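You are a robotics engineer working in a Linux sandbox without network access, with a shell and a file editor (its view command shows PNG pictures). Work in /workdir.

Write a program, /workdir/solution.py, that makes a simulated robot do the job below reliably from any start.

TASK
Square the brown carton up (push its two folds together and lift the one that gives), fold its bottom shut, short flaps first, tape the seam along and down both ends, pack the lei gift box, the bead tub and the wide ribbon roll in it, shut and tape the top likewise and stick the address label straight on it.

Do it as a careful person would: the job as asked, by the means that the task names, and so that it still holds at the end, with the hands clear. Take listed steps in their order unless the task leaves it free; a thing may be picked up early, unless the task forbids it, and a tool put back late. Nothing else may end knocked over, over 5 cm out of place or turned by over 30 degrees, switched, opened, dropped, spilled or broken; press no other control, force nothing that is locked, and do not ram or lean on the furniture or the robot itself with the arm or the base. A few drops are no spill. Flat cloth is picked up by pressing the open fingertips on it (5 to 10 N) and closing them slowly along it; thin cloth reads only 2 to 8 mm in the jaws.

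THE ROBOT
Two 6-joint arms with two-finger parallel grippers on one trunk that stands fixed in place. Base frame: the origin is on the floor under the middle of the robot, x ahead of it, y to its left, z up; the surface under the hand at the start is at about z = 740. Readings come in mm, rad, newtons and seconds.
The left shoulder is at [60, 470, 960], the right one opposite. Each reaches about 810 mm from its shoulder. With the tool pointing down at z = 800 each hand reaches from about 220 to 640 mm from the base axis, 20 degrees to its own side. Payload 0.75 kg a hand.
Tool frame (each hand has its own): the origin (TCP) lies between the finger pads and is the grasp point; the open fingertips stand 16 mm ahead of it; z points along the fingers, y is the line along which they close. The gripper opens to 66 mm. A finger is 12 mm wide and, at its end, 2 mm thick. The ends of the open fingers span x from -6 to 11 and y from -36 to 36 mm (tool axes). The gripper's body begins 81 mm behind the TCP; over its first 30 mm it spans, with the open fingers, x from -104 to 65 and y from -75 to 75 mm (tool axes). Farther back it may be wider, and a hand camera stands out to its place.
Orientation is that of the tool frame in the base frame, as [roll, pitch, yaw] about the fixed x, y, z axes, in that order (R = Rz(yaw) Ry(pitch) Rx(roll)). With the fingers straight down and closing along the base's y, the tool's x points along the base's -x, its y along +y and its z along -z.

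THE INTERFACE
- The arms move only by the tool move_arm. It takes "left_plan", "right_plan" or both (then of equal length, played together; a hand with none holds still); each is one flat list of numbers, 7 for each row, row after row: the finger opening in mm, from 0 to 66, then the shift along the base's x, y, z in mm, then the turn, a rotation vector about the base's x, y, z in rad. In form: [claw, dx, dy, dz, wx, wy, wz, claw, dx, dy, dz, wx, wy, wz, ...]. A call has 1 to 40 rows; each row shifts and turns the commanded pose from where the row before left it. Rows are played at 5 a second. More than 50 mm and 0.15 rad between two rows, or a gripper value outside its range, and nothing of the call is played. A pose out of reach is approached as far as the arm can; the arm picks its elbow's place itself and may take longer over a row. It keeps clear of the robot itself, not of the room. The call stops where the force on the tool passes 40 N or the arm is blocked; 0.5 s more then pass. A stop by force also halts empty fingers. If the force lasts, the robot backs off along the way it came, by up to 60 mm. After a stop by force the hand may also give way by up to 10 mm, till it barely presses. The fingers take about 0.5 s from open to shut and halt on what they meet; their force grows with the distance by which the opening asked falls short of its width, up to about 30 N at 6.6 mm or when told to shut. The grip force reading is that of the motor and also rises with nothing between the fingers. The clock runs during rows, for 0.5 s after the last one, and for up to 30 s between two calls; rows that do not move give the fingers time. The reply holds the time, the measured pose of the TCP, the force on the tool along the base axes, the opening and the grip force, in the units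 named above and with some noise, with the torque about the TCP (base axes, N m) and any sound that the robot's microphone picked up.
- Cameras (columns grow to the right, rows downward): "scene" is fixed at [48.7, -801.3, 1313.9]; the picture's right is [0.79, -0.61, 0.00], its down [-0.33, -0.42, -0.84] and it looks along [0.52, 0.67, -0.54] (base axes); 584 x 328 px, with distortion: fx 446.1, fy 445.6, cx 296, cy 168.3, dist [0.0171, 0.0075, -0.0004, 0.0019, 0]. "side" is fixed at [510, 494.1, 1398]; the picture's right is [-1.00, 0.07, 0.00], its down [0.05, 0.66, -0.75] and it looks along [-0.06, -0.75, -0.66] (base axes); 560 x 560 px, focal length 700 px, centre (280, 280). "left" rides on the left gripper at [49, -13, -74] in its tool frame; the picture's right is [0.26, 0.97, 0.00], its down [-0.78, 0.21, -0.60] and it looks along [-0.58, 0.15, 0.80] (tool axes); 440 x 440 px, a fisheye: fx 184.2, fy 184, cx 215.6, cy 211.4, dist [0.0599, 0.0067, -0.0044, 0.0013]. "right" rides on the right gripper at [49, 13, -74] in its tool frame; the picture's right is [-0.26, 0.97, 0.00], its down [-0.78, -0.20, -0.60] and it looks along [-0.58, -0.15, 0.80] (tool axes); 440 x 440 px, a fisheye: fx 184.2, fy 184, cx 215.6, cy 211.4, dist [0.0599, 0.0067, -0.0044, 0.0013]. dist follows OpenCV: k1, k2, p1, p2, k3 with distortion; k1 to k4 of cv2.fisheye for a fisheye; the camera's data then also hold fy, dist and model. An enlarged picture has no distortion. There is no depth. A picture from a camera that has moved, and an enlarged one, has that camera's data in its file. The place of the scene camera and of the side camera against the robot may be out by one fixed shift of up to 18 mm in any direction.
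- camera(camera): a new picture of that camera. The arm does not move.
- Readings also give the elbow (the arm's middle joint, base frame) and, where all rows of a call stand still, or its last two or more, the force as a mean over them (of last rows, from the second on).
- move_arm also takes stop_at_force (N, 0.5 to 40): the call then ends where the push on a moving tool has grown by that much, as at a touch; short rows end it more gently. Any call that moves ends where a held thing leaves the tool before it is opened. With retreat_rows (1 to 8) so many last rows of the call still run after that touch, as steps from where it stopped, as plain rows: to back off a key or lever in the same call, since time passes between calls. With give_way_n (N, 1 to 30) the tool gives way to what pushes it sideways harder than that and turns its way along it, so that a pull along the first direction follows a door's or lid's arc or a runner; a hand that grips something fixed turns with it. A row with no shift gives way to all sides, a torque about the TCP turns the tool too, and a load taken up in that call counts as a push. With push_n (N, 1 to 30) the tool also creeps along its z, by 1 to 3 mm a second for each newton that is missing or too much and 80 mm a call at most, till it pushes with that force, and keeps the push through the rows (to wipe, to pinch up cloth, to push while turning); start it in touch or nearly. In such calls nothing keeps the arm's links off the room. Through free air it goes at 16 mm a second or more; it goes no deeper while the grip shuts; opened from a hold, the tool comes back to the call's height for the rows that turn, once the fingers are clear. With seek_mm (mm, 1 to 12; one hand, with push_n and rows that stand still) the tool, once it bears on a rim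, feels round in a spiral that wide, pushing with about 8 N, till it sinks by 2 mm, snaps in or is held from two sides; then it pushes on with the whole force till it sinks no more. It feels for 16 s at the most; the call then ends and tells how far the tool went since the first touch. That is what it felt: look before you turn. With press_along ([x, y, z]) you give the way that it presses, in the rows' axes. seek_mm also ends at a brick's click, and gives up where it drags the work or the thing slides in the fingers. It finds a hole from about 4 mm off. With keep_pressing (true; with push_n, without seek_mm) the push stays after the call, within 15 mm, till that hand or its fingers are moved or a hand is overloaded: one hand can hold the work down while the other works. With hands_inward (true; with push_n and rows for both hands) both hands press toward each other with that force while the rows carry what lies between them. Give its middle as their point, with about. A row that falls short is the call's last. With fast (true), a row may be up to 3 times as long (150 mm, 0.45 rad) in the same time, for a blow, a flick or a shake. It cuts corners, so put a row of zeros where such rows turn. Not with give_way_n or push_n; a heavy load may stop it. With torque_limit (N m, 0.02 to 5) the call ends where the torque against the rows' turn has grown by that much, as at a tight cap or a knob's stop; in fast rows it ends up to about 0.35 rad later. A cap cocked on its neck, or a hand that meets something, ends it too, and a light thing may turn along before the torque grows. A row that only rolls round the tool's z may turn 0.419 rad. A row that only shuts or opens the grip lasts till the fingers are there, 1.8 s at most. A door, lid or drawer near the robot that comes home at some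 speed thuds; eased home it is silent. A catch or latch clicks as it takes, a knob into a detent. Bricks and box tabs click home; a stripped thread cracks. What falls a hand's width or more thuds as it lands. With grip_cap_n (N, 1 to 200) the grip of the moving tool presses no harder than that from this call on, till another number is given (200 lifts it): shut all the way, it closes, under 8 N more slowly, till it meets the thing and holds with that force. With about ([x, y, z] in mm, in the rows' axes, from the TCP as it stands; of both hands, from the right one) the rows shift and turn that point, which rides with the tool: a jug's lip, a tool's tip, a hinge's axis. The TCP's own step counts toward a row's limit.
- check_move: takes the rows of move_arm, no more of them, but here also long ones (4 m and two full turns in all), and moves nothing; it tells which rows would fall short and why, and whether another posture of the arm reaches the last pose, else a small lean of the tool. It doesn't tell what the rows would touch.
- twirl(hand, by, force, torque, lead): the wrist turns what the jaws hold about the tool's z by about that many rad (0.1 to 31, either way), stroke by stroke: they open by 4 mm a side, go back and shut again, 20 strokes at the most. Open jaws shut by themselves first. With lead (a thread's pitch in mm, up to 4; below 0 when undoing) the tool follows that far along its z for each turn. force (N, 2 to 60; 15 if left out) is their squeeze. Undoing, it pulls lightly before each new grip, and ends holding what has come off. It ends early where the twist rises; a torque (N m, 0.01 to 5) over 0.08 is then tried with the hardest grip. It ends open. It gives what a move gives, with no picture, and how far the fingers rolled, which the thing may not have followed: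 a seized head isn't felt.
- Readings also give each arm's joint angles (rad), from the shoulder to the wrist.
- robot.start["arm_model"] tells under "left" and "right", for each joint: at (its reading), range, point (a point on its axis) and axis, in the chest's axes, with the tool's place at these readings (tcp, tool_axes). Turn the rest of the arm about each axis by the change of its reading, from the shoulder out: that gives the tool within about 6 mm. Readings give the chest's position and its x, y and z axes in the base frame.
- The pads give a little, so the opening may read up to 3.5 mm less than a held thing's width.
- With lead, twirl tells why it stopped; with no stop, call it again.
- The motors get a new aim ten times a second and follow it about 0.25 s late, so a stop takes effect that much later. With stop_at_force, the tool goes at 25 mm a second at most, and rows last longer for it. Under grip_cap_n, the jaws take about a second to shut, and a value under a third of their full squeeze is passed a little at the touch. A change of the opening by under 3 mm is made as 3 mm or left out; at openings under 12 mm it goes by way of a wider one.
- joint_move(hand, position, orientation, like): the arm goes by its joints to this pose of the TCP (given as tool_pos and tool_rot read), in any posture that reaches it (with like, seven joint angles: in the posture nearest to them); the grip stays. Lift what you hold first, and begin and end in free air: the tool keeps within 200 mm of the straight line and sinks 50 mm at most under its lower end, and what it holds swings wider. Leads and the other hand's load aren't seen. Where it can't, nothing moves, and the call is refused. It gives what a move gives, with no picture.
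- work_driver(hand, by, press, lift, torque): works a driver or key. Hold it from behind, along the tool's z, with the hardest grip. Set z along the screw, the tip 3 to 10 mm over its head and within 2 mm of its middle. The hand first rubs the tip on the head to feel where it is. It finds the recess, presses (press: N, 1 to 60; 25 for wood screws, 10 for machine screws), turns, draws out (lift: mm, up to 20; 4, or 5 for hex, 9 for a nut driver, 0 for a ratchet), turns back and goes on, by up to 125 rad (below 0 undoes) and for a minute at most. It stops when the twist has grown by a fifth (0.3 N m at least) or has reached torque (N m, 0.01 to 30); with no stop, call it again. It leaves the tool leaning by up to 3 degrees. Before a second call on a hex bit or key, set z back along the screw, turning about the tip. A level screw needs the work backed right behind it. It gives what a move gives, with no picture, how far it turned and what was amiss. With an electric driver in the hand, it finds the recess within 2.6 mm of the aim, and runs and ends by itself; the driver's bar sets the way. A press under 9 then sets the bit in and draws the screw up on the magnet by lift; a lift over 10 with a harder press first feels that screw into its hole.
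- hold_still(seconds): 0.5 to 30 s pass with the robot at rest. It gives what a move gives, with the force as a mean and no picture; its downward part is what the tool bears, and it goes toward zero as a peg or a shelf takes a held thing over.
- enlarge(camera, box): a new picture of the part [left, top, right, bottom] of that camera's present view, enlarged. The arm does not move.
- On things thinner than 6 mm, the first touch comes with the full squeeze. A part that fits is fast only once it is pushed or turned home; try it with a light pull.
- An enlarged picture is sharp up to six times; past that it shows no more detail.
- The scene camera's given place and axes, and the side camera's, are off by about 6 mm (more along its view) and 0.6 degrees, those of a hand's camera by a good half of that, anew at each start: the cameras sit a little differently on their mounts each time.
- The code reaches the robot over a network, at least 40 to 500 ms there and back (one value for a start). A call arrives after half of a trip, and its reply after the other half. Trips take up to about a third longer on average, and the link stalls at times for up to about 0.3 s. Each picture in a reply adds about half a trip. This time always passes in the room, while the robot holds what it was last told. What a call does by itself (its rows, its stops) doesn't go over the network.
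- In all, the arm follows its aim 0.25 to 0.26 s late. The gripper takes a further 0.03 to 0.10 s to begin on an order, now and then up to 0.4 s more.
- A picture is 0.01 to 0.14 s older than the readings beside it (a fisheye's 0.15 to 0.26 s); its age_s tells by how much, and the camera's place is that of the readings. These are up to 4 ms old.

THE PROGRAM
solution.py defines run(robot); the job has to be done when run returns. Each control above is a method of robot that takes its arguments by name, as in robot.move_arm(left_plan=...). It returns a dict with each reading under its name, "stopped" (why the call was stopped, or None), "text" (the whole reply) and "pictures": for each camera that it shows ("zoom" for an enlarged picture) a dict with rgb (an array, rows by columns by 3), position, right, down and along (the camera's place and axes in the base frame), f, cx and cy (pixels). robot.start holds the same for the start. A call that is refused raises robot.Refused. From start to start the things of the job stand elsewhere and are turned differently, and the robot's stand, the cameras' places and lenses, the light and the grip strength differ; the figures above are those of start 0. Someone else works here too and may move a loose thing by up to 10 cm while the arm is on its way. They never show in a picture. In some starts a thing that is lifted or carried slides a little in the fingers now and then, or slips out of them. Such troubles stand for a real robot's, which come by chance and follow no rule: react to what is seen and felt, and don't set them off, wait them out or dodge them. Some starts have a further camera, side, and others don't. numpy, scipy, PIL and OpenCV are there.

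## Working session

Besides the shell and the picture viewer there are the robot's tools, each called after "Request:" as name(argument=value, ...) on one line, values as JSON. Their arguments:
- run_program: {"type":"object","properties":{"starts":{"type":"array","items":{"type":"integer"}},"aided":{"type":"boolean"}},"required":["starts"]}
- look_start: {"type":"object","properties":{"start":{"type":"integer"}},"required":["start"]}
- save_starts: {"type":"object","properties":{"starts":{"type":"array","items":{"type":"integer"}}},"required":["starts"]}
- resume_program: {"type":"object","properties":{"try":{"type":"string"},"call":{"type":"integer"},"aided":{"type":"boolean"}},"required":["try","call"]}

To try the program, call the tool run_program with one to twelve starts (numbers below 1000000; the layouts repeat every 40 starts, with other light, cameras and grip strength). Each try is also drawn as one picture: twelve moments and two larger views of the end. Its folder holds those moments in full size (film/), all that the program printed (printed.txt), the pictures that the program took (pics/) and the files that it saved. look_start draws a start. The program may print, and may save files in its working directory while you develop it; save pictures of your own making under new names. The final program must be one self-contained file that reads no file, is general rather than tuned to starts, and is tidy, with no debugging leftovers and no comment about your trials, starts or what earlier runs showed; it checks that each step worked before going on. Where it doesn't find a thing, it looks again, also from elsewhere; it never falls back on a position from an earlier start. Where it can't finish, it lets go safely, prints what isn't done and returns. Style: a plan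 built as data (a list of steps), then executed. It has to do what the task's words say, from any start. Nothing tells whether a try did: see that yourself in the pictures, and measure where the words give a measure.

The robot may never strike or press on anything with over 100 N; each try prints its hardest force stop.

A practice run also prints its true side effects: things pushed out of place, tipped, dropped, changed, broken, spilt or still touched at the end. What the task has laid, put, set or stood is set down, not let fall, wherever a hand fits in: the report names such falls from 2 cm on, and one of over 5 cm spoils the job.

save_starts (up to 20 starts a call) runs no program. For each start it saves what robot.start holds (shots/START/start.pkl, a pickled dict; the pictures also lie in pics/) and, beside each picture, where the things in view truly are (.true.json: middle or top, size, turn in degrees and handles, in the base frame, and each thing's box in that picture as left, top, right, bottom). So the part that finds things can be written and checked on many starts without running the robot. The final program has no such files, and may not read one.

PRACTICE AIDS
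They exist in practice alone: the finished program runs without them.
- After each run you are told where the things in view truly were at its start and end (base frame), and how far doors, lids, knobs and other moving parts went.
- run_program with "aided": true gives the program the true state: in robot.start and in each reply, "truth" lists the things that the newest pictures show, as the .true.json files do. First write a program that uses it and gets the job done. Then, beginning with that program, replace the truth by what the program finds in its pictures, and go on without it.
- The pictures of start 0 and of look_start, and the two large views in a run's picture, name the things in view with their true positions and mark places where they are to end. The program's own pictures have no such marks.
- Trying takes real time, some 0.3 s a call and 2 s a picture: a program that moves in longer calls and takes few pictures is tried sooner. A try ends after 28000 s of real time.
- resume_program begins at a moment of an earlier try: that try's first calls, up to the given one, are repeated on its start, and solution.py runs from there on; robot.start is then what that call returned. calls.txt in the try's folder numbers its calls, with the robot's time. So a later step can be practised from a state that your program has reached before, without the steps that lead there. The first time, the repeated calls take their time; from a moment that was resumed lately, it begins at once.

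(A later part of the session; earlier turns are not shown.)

```bash
cd /workdir && cat src/e_eyes.py
```

```text
from d_sight import *

# ---------------------------------------------------------------- finding things

LABEL = (114, 76)
# Hue (degrees) and depth of the colours, against the table's.
TINTS = {"brown": (-45, 0.12), "red": (-3, 0.24), "pink": (29, 0.12), "purple": (65, 0.16), "blue": (120, 0.08)}
FACES = np.array([[0, 1, 3, 2], [4, 5, 7, 6], [0, 1, 5, 4], [2, 3, 7, 6], [0, 2, 6, 4], [1, 3, 7, 5]])
CELL = 4
TABLE_MAP = points(np.arange(140, 820, CELL)[:, None], np.arange(-900, 500, CELL), TABLE_Z)


def solid(size, middle=(0, 0, 0), round=False, R=np.eye(3)):
    return Block(Frame(middle, R), size, round)


def stands(pose):
    return abs(pose.R[2, 2]) > 0.5


def posed(pose, blocks):
    return [replace(block, pose=pose @ block.pose) for block in blocks]


@dataclass
class Shape:
    """A thing's colour, its middle's height over the table, the turns to try, and how well it has to fit."""
    colour: str
    height: float
    yaws: tuple
    good: float
    parts: list          # what has the colour
    blanks: list = ()    # what lies on or beside that without it
    bulk: list = ()      # what else the arms have to keep clear of
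    fallen: list = ()    # how it may lie after a fall: its height, and its turns about its length and its width

    def at(self, pose):
        return posed(pose, self.parts), posed(pose, self.blanks)


SHAPES = {
    "carton": Shape("brown", 6, range(-180, 0, 10), 0.86, [solid((372, 251, 8))]),
    "gift box": Shape("purple", 23, range(-180, 0, 10), 0.55, [solid((125, 52, 38))], fallen=[(27, 90, 0)]),
    "bead tub": Shape("blue", 27, [0], 0.45, [solid((48, 48, 46), round=True)], [solid((39, 39, 1), 23 * UP, True)],
                      fallen=[(25, 90, 0), (24, 180, 0)]),
    "ribbon roll": Shape("pink", 24, [0], 0.4, [solid((52, 52, 40), round=True)],
                         [solid((52, 52, 1), 20 * UP, True), solid((52, 52, 1), -20 * UP, True, rot_x(180))],
                         fallen=[(27, 90, 0)]),
    "label": Shape("dark", 75, range(0, 360, 10), 0.55, [solid((118, 120, 75), (26, 0, -37))], [solid((*LABEL, 1))],
                   [solid((*LABEL, 1))]),
    "gun": Shape("red", 29, range(0, 360, 10), 0.7,
                 [solid((128, 19, 30), (-88.5, -17, 0)), solid((73, 73, 1), (35.5, 8.5, 26), True)], [],
                 [solid((108, 108, 56), GUN_ROLL, True), solid((64, 44, 56), ROLLER - (20, -10, 0))],
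                 [(44, 90, -7), (50, -90, -20), (27, 180, -3)]),
    "fallen gun": Shape("red or brown", 0, range(0, 360, 10), 0.6,
                        [solid((134, 20, 31), (-86, -17, 0)), solid((108, 108, 50), GUN_ROLL, True),
                         solid((114, 3, 48), (84, -52, -1), R=rot_z(-9)), solid((24, 24, 46), ROLLER, True)],
                        [solid((100, 62, 1), (22, -4, -28), R=rot_z(-9) @ rot_x(180)),
                         solid((90, 34, 1), (100, -32, -28), R=rot_z(-25) @ rot_x(180))]),
    "table": Shape("table", 0, np.arange(-8, 8.5, 0.5), 0, [solid((16, 900, 0), (8, 0, 0))],
                   [solid((16, 900, 0), (-8, 0, 0))], [solid((800, 2000, 40), (400, 0, -20))]),
    "leaflet": Shape("paper", 0, range(-24, 25, 2), 0, [solid((24, 420, 0), (12, 0, 0))],
                     [solid((24, 420, 0), (-12, 0, 0))], [solid((100, 440, 300), (111, 0, 109), R=rot_y(27))])}


def outlines(block):
    """A block's faces as rows of points, close enough together to follow the lens."""
    if block.round:
        rims = [block.pose((rot_z(np.arange(0, 360, 18))[..., 0] + z * UP) * block.size / 2) for z in (-1, 1)]
        return rims + list(np.stack(rims + [np.roll(rim, 1, 0) for rim in rims[::-1]], 1))
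    corners = block.corners()[FACES]
    return np.linspace(corners, np.roll(corners, -1, 1), 6, endpoint=False, axis=2).reshape(6, -1, 3)


def silhouettes(views, parts, blanks=()):
    """The pixels that some blocks cover in each view; a thin sheet shows only from its front."""
    faces = [(b, face, paint) for paint, blocks in ((1, parts), (0, blanks)) for b in blocks for face in outlines(b)]
    corners, ends = np.concatenate([face for _, face, _ in faces]), np.cumsum([len(face) for _, face, _ in faces])
    for view in views:
        mask, pixels = np.zeros(view.rgb.shape[:2], np.uint8), np.int32(view.pixels(corners) * 16)
        for (block, face, paint), end in zip(faces, ends):
            if block.size[2] > 1 or (view.pose.p - block.pose.p) @ block.pose.R[:, 2] > 0:
                cv2.fillPoly(mask, [pixels[end - len(face):end]], paint, shift=4)
        yield mask


def climb(score, steps):
    """The values near zero with the best score, found by ever shorter steps."""
    best = np.zeros(len(steps))
    top, random = score(best), np.random.default_rng(0)
    for scale in (8, 4, 4, 2, 2, 1, 1, 0.5):
        ways = np.vstack([np.eye(len(steps)), unit(random.normal(size=(5, len(steps))))]) * steps * scale
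        for step in np.stack([ways, -ways], 1).reshape(-1, len(steps)):
            while step.any() and (tried := score(best + step)) > top:
                best, top = best + step, tried
    return best


class Eyes:
    """Finds the things by laying their shapes over the hand cameras' pictures, and enters them in the room."""

    seen_from = None, None   # where the hands were when the carton was last seen
    seen_flaps = Carton.upper

    def __init__(self, arms, room):
        self.arms, self.room = arms, room
        self.white, self.clear, self.poses = {}, {}, {}

    # ------------------------------------------------------------ pictures

    def snap(self, *hands):
        self.arms.rest(0.5)
        return [View(self.arms.robot.camera(camera=hand)["pictures"][hand], self.arms[hand]) for hand in hands]

    def look_at(self, at, distance, hands=HANDS, attempt=0, facing=None):
        """Pictures of a place from above, facing away from the shoulder if not told how; each attempt tries another side."""
        def path(heading, tilt, roll, far):
            return [Aim(placed(points(49 - 0.2 * far, 0, far - 74), at, lean(heading, tilt, roll)), 66)]

        aims, sides = {}, range(-45, 46, 15) if facing is None else (-30, 0, 30)
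        swing, tilt, roll, far = grid(sides, range(0 if facing is None else 20, 51, 10), range(-150, 181, 30), (0.9, 1, 1.15))
        cost = abs(swing - (0, 30, -30)[attempt % 3]) / 100 + abs(tilt - 30) / 60 + abs(roll) / 150 + abs(far - 1)
        for hand in hands:
            heading = bearing(at - SHOULDER[hand]) if facing is None else facing
            aims[hand] = self.room.choose(hand, path, np.array([heading + swing, tilt, roll, far * distance]), cost,
                                          list(aims.values()), tips=20)[0]
        self.room.travel(**aims)
        return self.snap(*hands)

    def look_round(self, seed):
        """Pictures from many postures, all high above the table's near half."""
        room, views, random = self.room, [], np.random.default_rng(seed)
        room.things["unseen"] = [solid((820, 2000, 80), (600, 0, 780)), solid((400, 2000, 280), (790, 0, 870))]
        for flip in [1] * 7 + [-1] * 6 + [1] * 7:
            aims = {}
            with suppress(Trouble):
                for hand, side in zip(HANDS, (1, -1)):
                    options = random.uniform((280, 30, 870, -180, 0, -180), (520, 420, 1060, 180, 70, 180), (200, 6)).T
                    aims[hand] = room.choose(
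                        hand, lambda x, y, z, *way: [Aim(Frame(points(x, side * y - 110, z), lean(*way)), 66)],
                        options, np.arange(200) / 1e4, list(aims.values()) or None, flips=[flip])[0]
                room.travel(**aims)
                views += self.snap(*HANDS)
        del room.things["unseen"]
        return views

    # ------------------------------------------------------------ colours and shapes

    def balance(self, views):
        """Learn how each camera shows the table, and what its hand hides."""
        table = points(*grid(range(320, 600, 15), range(-600, 300, 15)), TABLE_Z)[None]
        for hand in HANDS:
            seen = np.concatenate([view.sample(view.rgb, table)[0] for view in views if view.hand == hand])
            low, high = seen.min(1), seen.max(1)
            self.white[hand] = np.median(seen[(low > 100) & (high < 250) & (low > 0.75 * high)], 0)
            self.clear[hand] = past_the_hand(views, hand)

    def tint(self, view):
        """Each pixel's colour as a complex number, which is zero for the table's, and its brightness."""
        red, green, blue = rgb = np.moveaxis(np.float32(view.rgb / self.white[view.hand]), -1, 0)
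        return ((red - green) + 1j * (blue - green)) / (rgb.sum(0) + 0.05), rgb.max(0)

    def likeness(self, view, colour):
        """For each pixel: up to 1 where it shows a colour, down to -1 where not, 0 where that is unknown."""
        tint, light = self.tint(view)
        rosy, pale = np.clip(20 * (tint.real + tint.imag), -1, 1), (abs(tint) < 0.08) & (light > 0.5)
        if colour == "dark":
            like = ((0.72 - light) * 4 - 15 * np.maximum(abs(tint) - 0.06, 0)) * self.clear[view.hand]
        elif colour == "table":
            like = (light - 1 - 0.75 * rosy) * pale
        elif colour == "paper":
            like = np.where(view.rgb.min(-1) > 245, 0.4, rosy * pale)
        elif colour == "white":
            like = -self.likeness(view, "brown") * self.clear[view.hand]
        elif colour == "red or brown":
            like = np.maximum(self.likeness(view, "red"), self.likeness(view, "brown"))
        elif colour == "any":
            like = (abs(tint) / 0.05 - 1) * (light > 0.5)
        else:
            hue, depth = TINTS[colour]
            tint = tint * np.exp(-1j * np.radians(hue)) / depth
            like = 2 * (tint.real - 2.5 * np.maximum(abs(tint.imag) - 0.12 * abs(tint), 0)) - 1
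            like *= (light > 0.15) & ((light > 0.5) | (like > 0))
        return np.float32(np.clip(like, -1, 1))

    def mapped(self, views, colour, height):
        """How much each place on the table shows a colour."""
        seen = np.array([view.sample(self.likeness(view, colour), TABLE_MAP + height * UP) for view in views])
        return seen.clip(-(colour not in TINTS)).sum(0) / ((seen != 0).sum(0) + len(views) / 10)

    def search(self, views, shape, near=0, within=np.inf, tipped=np.eye(3)):
        """The pose in which a shape best covers its colour on a map of the table."""
        found = []
        seen = self.mapped(views, shape.colour, shape.height)
        reach = max(length(block.corners()).max() for block in shape.parts) // CELL * CELL
        cells = points(*np.meshgrid(*[np.arange(-reach, reach + 1, CELL)] * 2, indexing="ij"), 0)
        for yaw in shape.yaws:
            stencil = np.zeros(cells.shape[:2])
            for weight, blocks in zip((1, -1), shape.at(Frame(R=rot_z(yaw) @ tipped))):
                for block in blocks:
                    outside = block.distance(cells + (weight > 0) * block.pose.p * UP)
                    stencil += (weight - stencil) * np.clip(1 - outside / CELL, 0, 1)
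            match = cv2.filter2D(seen, -1, stencil / abs(stencil).sum(), borderType=cv2.BORDER_CONSTANT)
            match -= length(TABLE_MAP - near) > within
            found.append((match.max(), TABLE_MAP.reshape(-1, 3)[match.argmax()], yaw))
        _, at, yaw = max(found, key=lambda entry: entry[0])
        return Frame(at + shape.height * UP, rot_z(yaw) @ tipped)

    def fit(self, views, colour, model, steps, doubt=np.inf):
        """The values with which model(*values) best covers a colour, and how well it does so (0 to 1)."""
        likes = [self.likeness(view, colour) for view in views]

        def score(values):
            masks = silhouettes(views, *model(*values))
            cover = sum(cv2.mean(like, mask)[0] * cv2.countNonZero(mask) for like, mask in zip(likes, masks))
            return cover - 20 * np.sum((values / doubt) ** 2)

        values, right, wrong = climb(score, steps), 0, 30
        for like, mask in zip(likes, silhouettes(views, *model(*values))):
            beside = cv2.dilate(mask, np.ones((15, 15))) > mask
            right += np.sum(like[mask > 0] > 0)
            wrong += np.sum(like[mask > 0] < 0) + np.sum(like[beside] > 0)
        note("fit", views, model(*values), right / (right + wrong))
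        return values, right / (right + wrong)

    # ------------------------------------------------------------ the things

    def put(self, name, pose):
        self.poses[name] = pose
        self.room.things[name] = posed(pose, [*SHAPES[name].parts, *SHAPES[name].bulk])

    def on_table(self, at):
        """How far places lie inside the table's edge."""
        return self.poses["table"].inverse()(at)[..., 0]

    def match(self, views, name, guess):
        """How well a thing fits near a guess, whether that is good enough, and its pose."""
        shape, hidden_by, fallen = SHAPES[name], [], guess.R[2, 2] < 0.5
        if fallen and name == "gun":
            shape, hidden_by = SHAPES["fallen gun"], self.room.carton.blocks()

        def pose(x, y, yaw, rocked):
            return Frame(guess.p + (x, y, 0), rot_z(yaw) @ guess.R) @ placed(GUN_ROLL, GUN_ROLL, rot_z(rocked))

        model = lambda *values: (posed(pose(*values), shape.parts), posed(pose(*values), shape.blanks) + hidden_by)
        steps = 1, 1, (fallen or len(shape.yaws) > 1) / 2, (name == "gun" and not stands(guess)) / 2
        values, quality = self.fit(views, shape.colour, model, steps)
        note("locate", name, pose(*values), quality)
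        if fallen and self.on_table(pose(*values).p) < 0:
            quality = 0
        return quality - 0.05 * fallen, quality > shape.good, pose(*values)

    def locate(self, views, name, *guesses):
        """Enter a thing where it fits best near some guesses; tells whether it is seen there."""
        _, seen, pose = max((self.match(views, name, guess) for guess in guesses), key=lambda match: match[0])
        if seen:
            self.put(name, pose)
        return seen

    def guesses(self, views, name, near):
        """Where a thing would be near a place if it stood upright, and if it had fallen."""
        shape = SHAPES[name]
        yield self.search(views, shape, near, 30)
        for height, roll, pitch in shape.fallen:
            for yaws in np.split(np.arange(0, 360, 10), 3):
                yield self.search(views, replace(shape, height=height, yaws=yaws), near, 220, rot_y(pitch) @ rot_x(roll))

    def survey(self):
        views = []
        for attempt in range(3):
            views += self.look_round(attempt)
            calibrate(self.arms, views)
            for arm in self.arms.arm.values():
                arm.rebase()
            if self.find_all(views):
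                return
        raise Trouble("not all the things are to be seen")

    def find_all(self, views):
        for view in views:
            view.place(self.arms[view.hand])
        self.balance(views)
        for name in ("carton", "gun", "label", "gift box", "bead tub", "ribbon roll"):
            guess = self.search(views, SHAPES[name])
            apart = lambda view: length(view.pose.p - guess.p) + 2 * length(view.pixels(guess.p) - view.centre * (1, 0.6))
            if not self.locate(sorted(views, key=apart)[:6], name, guess):
                return False
        flat, gift, things = self.poses["carton"], self.poses["gift box"], self.room.things
        self.room.carton = Carton(flat, 2).set_down(flat @ Frame(R=rot_x(90)))
        self.put("table", self.search(views, SHAPES["table"], flat.p - (180, 0, 0), 130))
        self.put("leaflet", self.search(views, SHAPES["leaflet"], flat.p + (250, 0, 0), 170))
        toward_tub = np.sign(gift.inverse()(self.poses["bead tub"].p)[1])
        things["tray"] = posed(gift, [solid((196, 166, 12), (0, 40 * toward_tub, -17))])
        known = np.min([block.distance(TABLE_MAP) for block in self.room.blocks(without=("table",))], 0) < 70
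        others = (self.mapped(views, "any", 10) > 0.5) & ~known & (self.on_table(TABLE_MAP) > 20)
        things["others"] = [solid((rows * CELL, columns * CELL, 100), TABLE_MAP[top + rows // 2, left + columns // 2])
                            for left, top, columns, rows, area in cv2.connectedComponentsWithStats(np.uint8(others))[2][1:]
                            if area > 60]
        return True

    def confirm(self, name, hand):
        """A thing's pose, seen from close by. If it is not about as it was, it is sought and the step begun anew."""
        old, aim = self.poses[name], self.arms[hand].aim
        if not self.locate(self.snap(hand), name, old) or length(self.poses[name].p - old.p) > 30:
            new = self.seek(name, hand)
            turned = len(SHAPES[name].yaws) > 1 and abs(wrap(new.yaw - old.yaw, 180)) > 20
            if length(new.p - old.p) > 30 or turned or new.R[2] @ old.R[2] < 0.7:
                raise Trouble(f"the {name} was not where it had been")
            self.room.travel(**{hand: aim})
        return self.poses[name]

    def seek(self, name, hand):
        """Look for a thing from several sides, ever farther round its last place."""
        at, views = self.poses[name].p, []
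        self.room.travel(**{OTHER[hand]: PARKED[OTHER[hand]]})
        for attempt in range(6):
            with suppress(Trouble):
                views += self.look_at(at, 300 + 10 * attempt, [hand], attempt)
                at = self.search(views, SHAPES[name], self.poses[name].p, 200 + 70 * attempt).p
            if len(views) > 2 and self.locate(views[-3:], name, *self.guesses(views[-3:], name, at)):
                return self.poses[name]
        raise Trouble(f"the {name} is not to be seen")

    def see_carton(self, views, old, rigid=False, hidden_by=()):
        """The carton as some pictures show it, and how well it fits them."""
        lying = not stands(old.pose)

        def carton(x, y, yaw, angle, *flaps):
            new = replace(old, pose=Frame(old.pose.p + (x, y, 0), rot_z(yaw) @ old.pose.R),
                          upper=tuple(np.add(old.upper, flaps)))
            return new.opened(max(old.angle + angle, 2)) if lying else replace(new, angle=old.angle + angle)

        limp, loose = SHUT not in (old.upper, old.lower), old.upper != SHUT and not lying
        values, quality = self.fit(views, "brown", lambda *v: [carton(*v).blocks() + list(hidden_by)],
                                   [2, 2, 1, limp and not rigid] + [2 * (loose and not rigid)] * 4, [60] * 4 + [20] * 4)
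        note("carton", carton(*values), quality)
        seen = carton(*values)
        return replace(seen, upper=SHUT) if min(seen.upper) > 76 else seen, quality

    def place_carton(self, views):
        """Enter the carton as it is seen. It is also tried with its flaps as they were at the last look,
        and, where it is not as it was left, turned on the brownest place."""
        old = self.room.carton
        fits = [self.see_carton(views, old)]
        if self.seen_flaps != SHUT and np.abs(np.subtract(old.upper, self.seen_flaps)).max() > 20:
            carton, quality = self.see_carton(views, replace(fits[0][0], upper=self.seen_flaps))
            fits.append((carton, quality - 0.01))
        if max(quality for _, quality in fits) < 0.93:
            brown = cv2.blur(self.mapped(views, "brown", old.pose.p[2] - TABLE_Z), (50, 50))
            at = (*TABLE_MAP.reshape(-1, 3)[brown.argmax(), :2], old.pose.p[2])
            fits += [self.see_carton(views, replace(old, pose=Frame(at, rot_z(turn) @ old.pose.R))) for turn in (-55, 0, 55)]
        carton, quality = max(fits, key=lambda fit: fit[1])
        if quality > SHAPES["carton"].good:
            self.room.carton, self.seen_flaps = carton, carton.upper
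            self.seen_from = [self.arms[hand].aim for hand in HANDS]
        return quality > SHAPES["carton"].good

    def find_carton(self):
        """Look at the carton, unless the hands have not moved since the last look."""
        views = []
        for attempt in range(3):
            if all(aim is self.arms[hand].aim for aim, hand in zip(self.seen_from, HANDS)):
                return
            views += self.look_at(self.room.carton.pose.p, 340, attempt=attempt)
            if self.place_carton(views[-4:]):
                return
        raise Trouble("the carton does not look as it should")

    def sees_tape(self):
        """Whether the seam, and both ends below it, are everywhere redder than the card on either side."""
        box = self.room.carton.pose
        views = self.look_at(box(-50, 0, 0), 320, ["left"]) + self.look_at(box(200, 0, 0), 220, ["right"], 0, box.yaw + 150)
        if self.place_carton(views) and self.room.carton.upper != SHUT:
            return False
        box, down, across = self.room.carton.pose, vec(12, 26, 40)[:, None], vec(-15, -9, 9, 15, -46, -38, 38, 46)
        faces = [(box(0, across, TOP)[None] + box.way(np.linspace(-102, 102, 14), 0, 0)[:, None], views),
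                 (box(-END, across, TOP - down), views[:1]), (box(END, across, TOP - down), views[1:])]
        redder = []
        for places, some in faces:
            red = np.array([view.sample(cv2.blur(self.tint(view)[0].real, (3, 3)), places) for view in some])
            redder += list(np.max(red[..., :4].mean(-1) - np.median(red[..., 4:], -1), 0))
        note("tape", 1000 * np.array(redder))
        return min(redder) > 0.015

    def sees_label(self, goal):
        """Whether the label lies about straight at a place."""
        label = lambda x, y, yaw: [posed(goal @ Frame((x, y, 0), rot_z(yaw)), [solid((*LABEL, 1))])]
        values, quality = self.fit(self.look_at(goal.p, 240, ["right"]), "white", label, (1, 1, 0.5))
        note("label", values, quality)
        return quality > 0.5 and abs(values[2]) < 10

    def feeder_light(self):
        """How bright the place is where the label lies on its feeder."""
        view, = self.snap("left")
        places = self.poses["label"](*grid(range(0, 50, 8), range(-24, 25, 8)), 0)
        return np.median(view.sample(self.tint(view)[1], places[None]))

    def gun_in_hand(self, old):
        """How the gun sits in the fingers now."""
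        view, = self.snap("right")
        tool = view.pose @ (view.mount @ self.arms["right"].camera_error).inverse()
        pose = lambda *v: old @ placed(GUN_GRIP, GUN_GRIP + v[:3], rot(np.radians(v[3:])))
        values, quality = self.fit([view], "red", lambda *v: SHAPES["gun"].at(tool @ pose(*v)), np.full(6, 0.4), 3)
        note("gun", pose(*values), quality)
        if quality < SHAPES["gun"].good:
            raise Trouble("the gun is not in the hand")
        return pose(*values)
```

```bash
cd /workdir && sed -n 1,400p src/f_job.py
```

```text
from e_eyes import *
from functools import partial

# ---------------------------------------------------------------- the job

TIP = vec(2, 0, 16)                       # the middle of the fingers' ends, in the tool frame
NAIL = vec(7, 0, 16)                      # their corner on the camera's side
GRIPPING = 40                             # fingertips that lean farther than this slide on card
GAPING, PIN_MOMENT = 20, 1150             # how far it stays open once prised; what holds it down then (N mm)
KEPT, OVERBENT = 0.6, 154                 # a flap keeps this part of the angle that it was bent to
WORK_SPOTS = grid(range(340, 441, 10), range(-320, -139, 10), range(-74, -37, 3))   # x, y, yaw for taping
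WORK_SPOT, WORK_LEEWAY = (355, -190, -47), (80, 80, 16)
TURNING_SPOTS = grid(range(340, 501, 20), range(-350, -99, 25), range(-110, -49, 10))
SHORT_FLAP, LONG_FLAP = {"left": 3, "right": 1}, {"left": 2, "right": 0}
# Where the goods go in the carton: all in its middle, where the short flaps pass them when they are creased.
PACKED = {"gift box": Frame((0, 0, -29.5), rot_z(90)), "ribbon roll": Frame((0, 31, 9.5), rot_z(90)),
          "bead tub": Frame((0, -29, 12.5), rot_z(90))}


# The roller's strokes: along the carton, up it, the handle's slant, and the push in these two directions.
# It goes round the corners unpressed, since the soft arm would slip off them.
WALL_RUN, TOP_RUN, FREE = END + ROLLER_RADIUS, TOP + ROLLER_RADIUS, (0, 0)
TAPE_START = [
    [(WALL_RUN + 14, TOP - 40, -58, FREE)],
    [(WALL_RUN, TOP - 40, -58, FREE), (WALL_RUN, TOP - 40, -58, (-6, 0))],
    [(WALL_RUN, TOP - 23, -58, (-6, 1))],
    [(WALL_RUN, TOP - 8, -58, (-6, 0))],
    [(WALL_RUN + 2, TOP - 4, -58, FREE), (WALL_RUN + 1, TOP_RUN + 8, -50, (0, 1))],
    [(END - 20, TOP_RUN + 8, -30, (-1, 0))],
    [(END - 20, TOP_RUN, -20, (-1, -8))],
    [(60, TOP_RUN, -5, (-1, -8))],
    [(30, TOP_RUN, 0, (-1, -8))]]
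TAPE_TOP = [
    [(-20, TOP_RUN, 5, (-1.5, -8))],
    [(-65, TOP_RUN, 10, (-1.5, -8))],
    [(-END + 10, TOP_RUN, 12, (-1.5, -8))],
    [(-END + 6, TOP_RUN + 6, 20, (-1, 1)), (-WALL_RUN - 8, TOP_RUN + 3, 64, (-2, 1))],
    [(-WALL_RUN - 8, TOP - 12, 80, (-1, 0))]]
TAPE_END = [
    [(-WALL_RUN, TOP - 12, 80, (6, 0))],
    [(-WALL_RUN, TOP - 48, 78, (6, -3))],
    [(-WALL_RUN - 6, TOP - 48, 76, FREE)]]
TAPE_ON, TAPE_OFF = (WALL_RUN + 25, TOP - 34, -54, FREE), (-WALL_RUN - 75, TOP - 20, 32, FREE)
# Where the left hand may hold meanwhile: its opening, and its places across the carton.
TAPE_RUN = [(66, 0, TAPE_START), (0, (52, 58), TAPE_TOP), (0, (0, 15, 30), TAPE_END)]

# Grips on the gun's handle: along it, the fingers' turn against it, their tilt and their roll.
SLIDING_GRIPS = grid((0, -40, -80), (-8, 0, 8), (-15, 0, 20, 40), (0, 180))
TAPING_GRIPS = grid(0, range(-16, 17), 0, 180)

LABELLED = Frame((0, 33, TOP))   # where the label goes: lengthwise on the far half of the top
LABEL_FREE = 100                 # how much of it stands out of the fingers


def touching(at, R, way, grip=0):
    """The tool pose whose foremost fingertip edge along a way lies on the surface through a point."""
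    reach = np.abs(way @ R) @ vec(5, 2 + grip / 2, 0)
    return placed(TIP, at - np.multiply.outer(reach, way), R)


def moved(aim, shift, grip=None):
    """The same aim at another place, with no push."""
    return Aim(aim.pose.shifted(shift), aim.grip if grip is None else grip, carton=aim.carton, flip=aim.flip)


def backed(aim, distance):
    return moved(aim, aim.pose.way(0, 0, -distance))


def countering(hold, aim):
    """A hold that takes up its share of the other hand's push."""
    return replace(hold, push=hold.push - aim.push * (0.6, 0.6, 0))


def each(paths, pick):
    return {hand: pick(path) for hand, path in paths.items()}


def corner(carton):
    """A lying carton's near left corner on the table, with x along its near edge and z up."""
    return carton.wall(0) @ Frame((-WALLS[0][0] / 2, -CARD / 2, WALLS[0][1] / 2 + FLAP), rot_x(-90))


def standing(carton, x, y, yaw, turn=0):
    """A carton set down elsewhere, turned about its length."""
    return carton.set_down(Frame((x, y, 0), rot_z(yaw - carton.pose.yaw) @ carton.pose.R @ rot_x(turn)))


def quarter(carton):
    """The carton's next turn: first its near end, the bottom, goes up; once that is shut, it goes back and on down."""
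    return 90 if carton.upper == SHUT else -90


def folded(carton, flaps, angle):
    return replace(carton, upper=tuple(angle if i in flaps else old for i, old in enumerate(carton.upper)))


def pinching(carton, i, x, tilt, roll, reach=32):
    """The aim that has the open fingers round a flap."""
    return Aim(carton.flap(i) @ placed(TIP, points(x, 0, reach), lean(180, tilt, roll)), 40, carton=carton)


def on_flap(carton, i, stages, grip, place, heading, last_heading, tilt, last_tilt, roll):
    """Aims on a flap's outer face, or with forces below zero on its inner one.

    Each stage gives the flap's angle, the distance from its crease, the force and the gap.
    """
    aims, side = [], np.sign(sum(stage[2] for stage in stages))
    for angle, reach, force, gap in stages:
        flap, part = carton.flap(i, angle), np.clip(abs(angle) / 60 - 0.5, 0, 1)
        R = lean(bearing(side * carton.wall(i).R[:, 1]) + heading + part * (last_heading - heading),
                 tilt + part * (last_tilt - tilt), roll)
        at = flap(0, -side * (CARD / 2 + gap), reach) + carton.pose.way(place, 0, 0)
        aims.append(Aim(touching(at, R, side * flap.R[:, 1], grip), grip, force * flap.R[:, 1], folded(carton, [i], angle)))
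    return aims


class Job:
    def __init__(self, robot):
        self.arms = Arms(robot)
        self.room = Room(self.arms)
        self.eyes = Eyes(self.arms, self.room)
        self.taken, self.put_back = None, None   # what a hand has picked up, and how to set it down again

    @property
    def carton(self):
        return self.room.carton

    def clearances(self, carton):
        """How far a carton is from the other things, and how far inside the table's edge."""
        edges = np.concatenate([outlines(block)[2] for block in carton.blocks()])
        others = self.room.blocks(without=("table", "carton"))
        return vec(min(block.distance(edges).min() for block in others), self.eyes.on_table(edges).min())

    def keep_free(self, carton, gap=12, overhang=None):
        overhang = overhang or (58 if stands(carton.pose) else 35)
        self.room.allow(min(self.clearances(carton) + (-gap, overhang)), "carton")

    def approach(self, **aims):
        """Bring the hands up to the carton, and make sure that it is still there."""
        self.room.travel(**aims)
        self.arms.settle(*aims)
        right = self.arms["right"]
        tape = posed(right.pose @ self.gun_in_hand, SHAPES["gun"].bulk[:1]) if right.load else ()
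        seen, quality = self.eyes.see_carton(self.eyes.snap(*aims), self.carton, True, tape)
        ends = [carton.wall(0)((-110, 110), 0, 0) for carton in (seen, self.carton)]
        if quality < 0.6 or length(ends[0] - ends[1]).max() > 22:
            raise Trouble("the carton is not where it was")

    def check_flaps(self, flaps, low, high=120):
        self.eyes.find_carton()
        if not all(low < self.carton.upper[i] < high for i in flaps):
            raise Trouble("a flap has not stayed folded")

    def pinch(self, hand, force=200):
        if not 1.2 < self.arms.squeeze(hand, force) < 9:
            raise Trouble("the flap is not in the fingers")

    def let_go(self, **aims):
        """Ease the hands' pushes and part the fingers, so that they drag nothing along, and draw them back."""
        paths = {}
        for hand, aim in aims.items():
            arm = self.arms[hand]
            eased = Aim(arm.pose.shifted(-5 * unit(arm.aim.push - 0.1 * UP)), arm.aim.grip)
            paths[hand] = [eased] + [moved(each, 0, max(each.grip, 12)) for each in [eased] * 3 + [aim]]
        self.arms.move(**paths, speed=80)

    def park(self, *hands):
        self.room.travel(**{hand: PARKED[hand] for hand in hands})

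    def recover(self):
        """Take the hands off whatever they touch, and set down what they still hold."""
        self.arms.rest(1)
        for hand, arm in reversed(self.arms.arm.items()):
            if arm.has_lost_it():
                self.eyes.poses[self.taken] = Frame((*arm.pose(arm.cargo[:, :3].mean(0))[:2], TABLE_Z))
                self.put_back = None
                arm.empty()
            with suppress(Trouble):
                self.arms.withdraw(hand)
        if self.put_back:
            self.park(*(hand for hand in HANDS if not self.arms[hand].holds))
            self.put_back()

    def survey(self):
        self.eyes.survey()
        self.gun_home = self.gun_place = self.eyes.poses["gun"]

    # ------------------------------------------------------------ things that have slipped from the fingers

    def tip_over(self, name, hand):
        """Grip a fallen thing, and roll it about its length till it tips on by itself."""
        def path(along, up, tilt, roll):
            grasp = Aim(Frame(part.pose(along, 0, 0) + points(0, 0, up), lean(pose.yaw, tilt, roll)), 66)
            rolled = [Aim(stage @ pose.inverse() @ grasp.pose, 66) for stage in stages]
            return [backed(grasp, 70), grasp, *rolled, backed(rolled[-1], 70)]

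        def resting(stage):
            rims = [face for block in posed(stage, shape.bulk or shape.parts) for face in outlines(block)]
            return stage.shifted((TABLE_Z + 3 - np.concatenate(rims)[:, 2].min()) * UP)

        arms, pose, shape = self.arms, self.eyes.poses[name], SHAPES[name]
        last = Frame(pose.p, rot_z(pose.yaw) @ rot_x(-100 if stands(pose) else 35 * np.sign(pose.R[2, 1])))
        stages = [resting(pose.toward(last, done)) for done in np.linspace(0, 1, 5)]
        part, *self.room.things[name] = posed(pose, [*shape.parts, *shape.bulk])
        places = ((34, 20, 0, -20), (0, 4, 8)) if name == "gun" else (0, (8, 12))
        options = grid(*places, range(-30, 46, 15), (0, 180))
        over, grasp, *rolled, away = self.room.choose(hand, path, options, abs(options.T - (34, 0, 0, 0)) @ (1, 3, 1, 0) / 100)
        self.room.travel(**{hand: over})
        arms.settle(hand)
        arms.move(**{hand: grasp}, speed=25)
        if arms.squeeze(hand, 200 if name == "gun" else 10) < 12:
            raise Trouble(f"the {name} is not in the fingers")
        arms.move(**{hand: [moved(aim, 0, 0) for aim in rolled]}, speed=50, turn=22)
        note("see")
        arms.move(**{hand: rolled[-1:] * 4 + [away]}, speed=50)

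    def set_upright(self, name):
        """A thing's pose; it is first found if it was lost, and rolled back if it has fallen over."""
        upright = lambda pose: pose.R[2, 2] > 0.5 or stands(pose) and name != "gun"
        for _ in range(4):
            pose = self.eyes.poses[name]
            hand = HANDS[int(name == "gun" or pose.p[1] < 0)]
            if name in self.room.things and upright(pose) or upright(pose := self.eyes.seek(name, hand)):
                return pose
            self.tip_over(name, hand)
        raise Trouble(f"the {name} does not stand up")

    # ------------------------------------------------------------ moving the carton over the table

    def stages_to(self, goal):
        """The carton on its way to a goal; it first draws aside where it would brush something."""
        needed = min(self.clearances(self.carton)[0], 5)
        for aside in ((0, 0, 0), (0, -15, 0), (0, -30, 0), (-30, 0, 0)):
            first = self.carton.pose.shifted(aside)
            stages = [replace(self.carton, pose=first.toward(goal.pose, part)) for part in np.linspace(0, 1, 7)]
            if all(self.clearances(stage)[0] >= needed for stage in stages[1:-1]):
                return [self.carton] * any(aside) + stages[::3]
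        raise Trouble("the carton has no room")

    def drag_plan(self, goal):
        def path(along, across, heading, tilt):
            pose = touching(points(along, across, height), lean(heading, tilt), -UP)
            aims = [Aim(corner(carton) @ pose, 50, -9 * UP, carton) if flat
                    else Aim(Frame(carton.pose.p, rot_z(carton.pose.yaw)) @ pose, 30, -7 * UP, carton) for carton in stages]
            return [moved(aims[0], 50 * UP)] + aims + [moved(aims[-1], 50 * UP)]

        stages, flat, both = self.stages_to(goal), goal.angle < 9, abs(goal.pose.yaw - self.carton.pose.yaw) > 0.01
        if flat:
            height, left, right = 8, ((28, 60), (35, 80, 130)), (205 if both else 180, 126)
        else:
            behind = 30 * unit(self.carton.pose.p - goal.pose.p + 1e-6) @ rot_z(goal.pose.yaw)[:, 1]
            height, left, right = TOP if goal.pose.R[2, 2] > 0.5 else SIDE, ((-85, -65), behind), (80 * both, behind)
        paths, options = {}, grid(*left, range(-15, 76, 15), (0, 12, 24, 36))
        if both:
            paths["left"] = self.room.choose("left", path, options, options.T @ (1, -1, 0, 3) / 300, [], flips=[1])
        options = grid(*right, range(90, 181, 15), (0, 10, 20))
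        paths["right"] = self.room.choose("right", path, options, options.T @ (0, 0, -1, 3) / 300,
                                          paths.get("left", []), flips=[1])
        return paths

    def drag(self, goal):
        """Press the flat or shut carton and draw it over the table; it takes both hands to turn it."""
        def drawing(path):
            pull = 0.39 * length(path[1].push) * unit(path[-2].pose.p - path[1].pose.p + 1e-6)
            return [replace(aim, push=aim.push + pull) for aim in path[1:-1]]

        paths = self.drag_plan(goal)
        self.approach(**each(paths, lambda path: path[0]))
        self.arms.move(**each(paths, lambda path: [moved(path[1], 4 * UP), path[1]]), speed=40)
        self.arms.move(**each(paths, drawing), speed=50, turn=15, wait=2)
        self.let_go(**each(paths, lambda path: path[-1]))
        self.room.carton = goal

    def slide_plan(self, goal):
        def path(reach, *hold):
            first, *_, last = aims = [pinching(carton, i, *hold, reach) for carton in stages]
            return [backed(first, 65)] + aims + [backed(last, 65)]

        stages = self.stages_to(goal)
        if goal.pose.R[2, 2] < 0.5:
            i, options = 1, grid((44, 50, 56), (-40, -20, 0), range(40, 61, 5), (0, 180))
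        elif goal.upper[0] > 25:
            i, options = 2, grid((48, 56), (-85, -92), range(-75, -44, 10), (0, 180))
        else:
            i, options = 0, grid(32, 0, range(0, 26, 5), (0, 180))
        return self.room.choose("right", path, options, options[0] / 20, [])

    def slide(self, goal):
        """Pinch a flap of the squared carton and draw it over the table."""
        over, *way, away = self.slide_plan(goal)
        self.park("left")
        self.approach(right=over)
        self.arms.move(right=way[0], speed=70)
        self.pinch("right", 15)
        self.arms.move(right=[moved(aim, 3 * UP, 0) for aim in way], speed=60, turn=25)
        self.arms.settle("right", within=3)
        self.arms.move(right=[moved(way[-1], 0, 0)] + way[-1:] * 3 + [away])
        self.room.carton = goal

    def bring(self, spots, then, best=None, leeway=(300, 300, 80)):
        """Draw the carton to a spot where then(carton) finds room: near the best one, or else near where it is."""
        def plan(x, y, yaw, moving):
            carton = standing(self.carton, x, y, yaw)
            if moving:
                self.keep_free(carton, *(0, 90) if flat else ())
            self.room.least = Room.SAFE if moving else Room.BARE
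            then(carton)
            self.room.least = Room.BARE
            if moving:
                (self.drag_plan if pressing else self.slide_plan)(carton)

        flat = self.carton.angle < 9
        pressing = flat or self.carton.upper == SHUT
        for attempt in range(5):
            here = vec(*self.carton.pose.p[:2], self.carton.pose.yaw)
            choices = np.c_[[*here, 0], np.r_[spots, np.ones_like(spots[:1])]]
            cost = choices[3] * (length((choices[:3].T - (best or here)) / leeway) + (0.6 if flat else 2) + attempt)
            *spot, moving = self.room.best_spot(plan, choices, cost, 150 if flat else 45)
            if not moving:
                return
            (self.drag if pressing else self.slide)(standing(self.carton, *spot))
            self.eyes.find_carton()
        raise Trouble("the carton does not slide")

    def ready(self, *plans):
        """Look at the standing carton, see to it that it is where some plans work, and give the first of them."""
        self.eyes.find_carton()
        self.bring(WORK_SPOTS, lambda carton: [plan(carton) for plan in plans[::-1]], WORK_SPOT, WORK_LEEWAY)
        return plans[0](self.carton)

    # ------------------------------------------------------------ squaring the carton

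    def pin_plan(self, carton):
        """How the left hand pins the lowest flap, which stands out a little from the one on it,
        and how the right holds the flat carton till then."""
        def pin(along, slant, across, up, forward=0, down=0):
            pose = placed(NAIL, points(along, across, up), aimed(points(slant, 0.48, -1), (0, 1, 0)))
            return Aim(frame @ pose, 0, frame.way(0, forward, -down), carton)

        def on_top(heading, tilt):
            return [Aim(frame @ touching(vec(200, 160, 11), lean(heading, tilt), -UP), 60, -10 * UP, carton)]

        room, frame, options = self.room, corner(carton), grid((95, 80, 65), (0.25, 0.4, 0.55, 0.68))
        room.allow(self.eyes.on_table(frame(80, -13, 0)) - 14, "left hand")
        left = room.choose("left", lambda *o: [pin(*o, 5, 4), pin(*o, -13, 4)], options, options[1] - options[0] / 50,
                           [], flips=[1])
        along, slant = room.chosen
        hold, = room.choose("right", on_top, grid((150, 180), (0, 15)), 0, left, flips=[1])
        return partial(pin, along, slant), PIN_MOMENT / along, hold

    def inside_plan(self, carton):
        """How the left hand reaches into the carton, once it gapes, to hold its lower wall down."""
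        def path(along, *way):
            aims = [Aim(corner(carton) @ touching(points(along, across, up), lean(*way), -UP), 0, carton=carton)
                    for across, up in ((-28, 200), (-26, 90), (-18, 10), (12, 7), (12, 3), (15, 3))]
            return aims + [replace(aims[4], carton=carton.opened(angle)) for angle in range(30, 131, 20)]

        options = grid((110, 95, 80, 65), range(50, 91, 10), (44, 48, 52), range(-30, 51, 10))
        *way_in, on = self.room.choose("left", path, options, abs(options[3]) / 60 - options[0] / 30, [], flips=[1])[:5]
        return way_in + [replace(on, push=-PIN_MOMENT / self.room.chosen[0] * UP)]

    def lift_plan(self, carton):
        """How the right hand's lower finger gets under the wall that rises."""
        def lift(heading, tilt, roll, angle, reach, up=0, push=(-2, 0, 0)):
            at = vec(217, 22, 4 + up) + rot_y(-angle) @ (reach, 0, -3)
            return Aim(frame @ placed(points(0, -np.sign(roll) * 25, TIP[2]), at, lean(heading, tilt, roll)), 50, frame.way(push))

        frame, options = corner(carton), grid(range(160, 221, 10), (53, 56), (90, -90))
        self.room.choose("right", lambda *o: [lift(*o, *stage) for stage in ((0, 180), (45, 140), (90, 133), (130, 133))],
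                         options, abs(options.T - (180, 56, 90)) @ (0.015, 0.1, 0.002), [], ("carton",), [1])
        return partial(lift, *self.room.chosen)

    def squaring_plan(self, carton):
        self.keep_free(carton.opened(130), 0, 99)
        inside = self.eyes.on_table(corner(carton)((356, 389), 22, 0))
        self.room.allow(max(inside.min(), -inside.max()) - 12, "right hand")
        for plan in (self.pin_plan, self.lift_plan):
            plan(carton)
        self.inside_plan(carton.opened(GAPING))

    def prise(self):
        """Pin the carton's lower layer, and lift its right fold till the creases give."""
        arms, carton = self.arms, self.carton
        (pin, force, hold), lift = self.pin_plan(carton), self.lift_plan(carton)
        nail = lambda: corner(carton).inverse()(arms["left"].pose(NAIL))
        self.approach(left=pin(-13, 55), right=moved(hold, 55 * UP))
        arms.move(left=pin(-13, 12), right=moved(hold, 9 * UP), speed=80)
        arms.move(left=pin(-13, 0, down=3), right=hold, speed=20)
        table, rise = nail()[2], 5
        level = arms["right"].pose.p[2] - hold.pose.p[2] - 2
        for _ in range(5):
            arms.move(left=pin(-13, table + rise), speed=20)
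            arms.settle("left", within=1)
            arms.move(left=pin(5, table + rise, 1.5), speed=15)
            arms.move(left=pin(nail()[1], table, 1.5, 4), speed=15)
            _, across, up = nail()
            note("pin", table, level, rise, across, up - table)
            if 1.2 < up - table < 5 and across < 9:
                break
```

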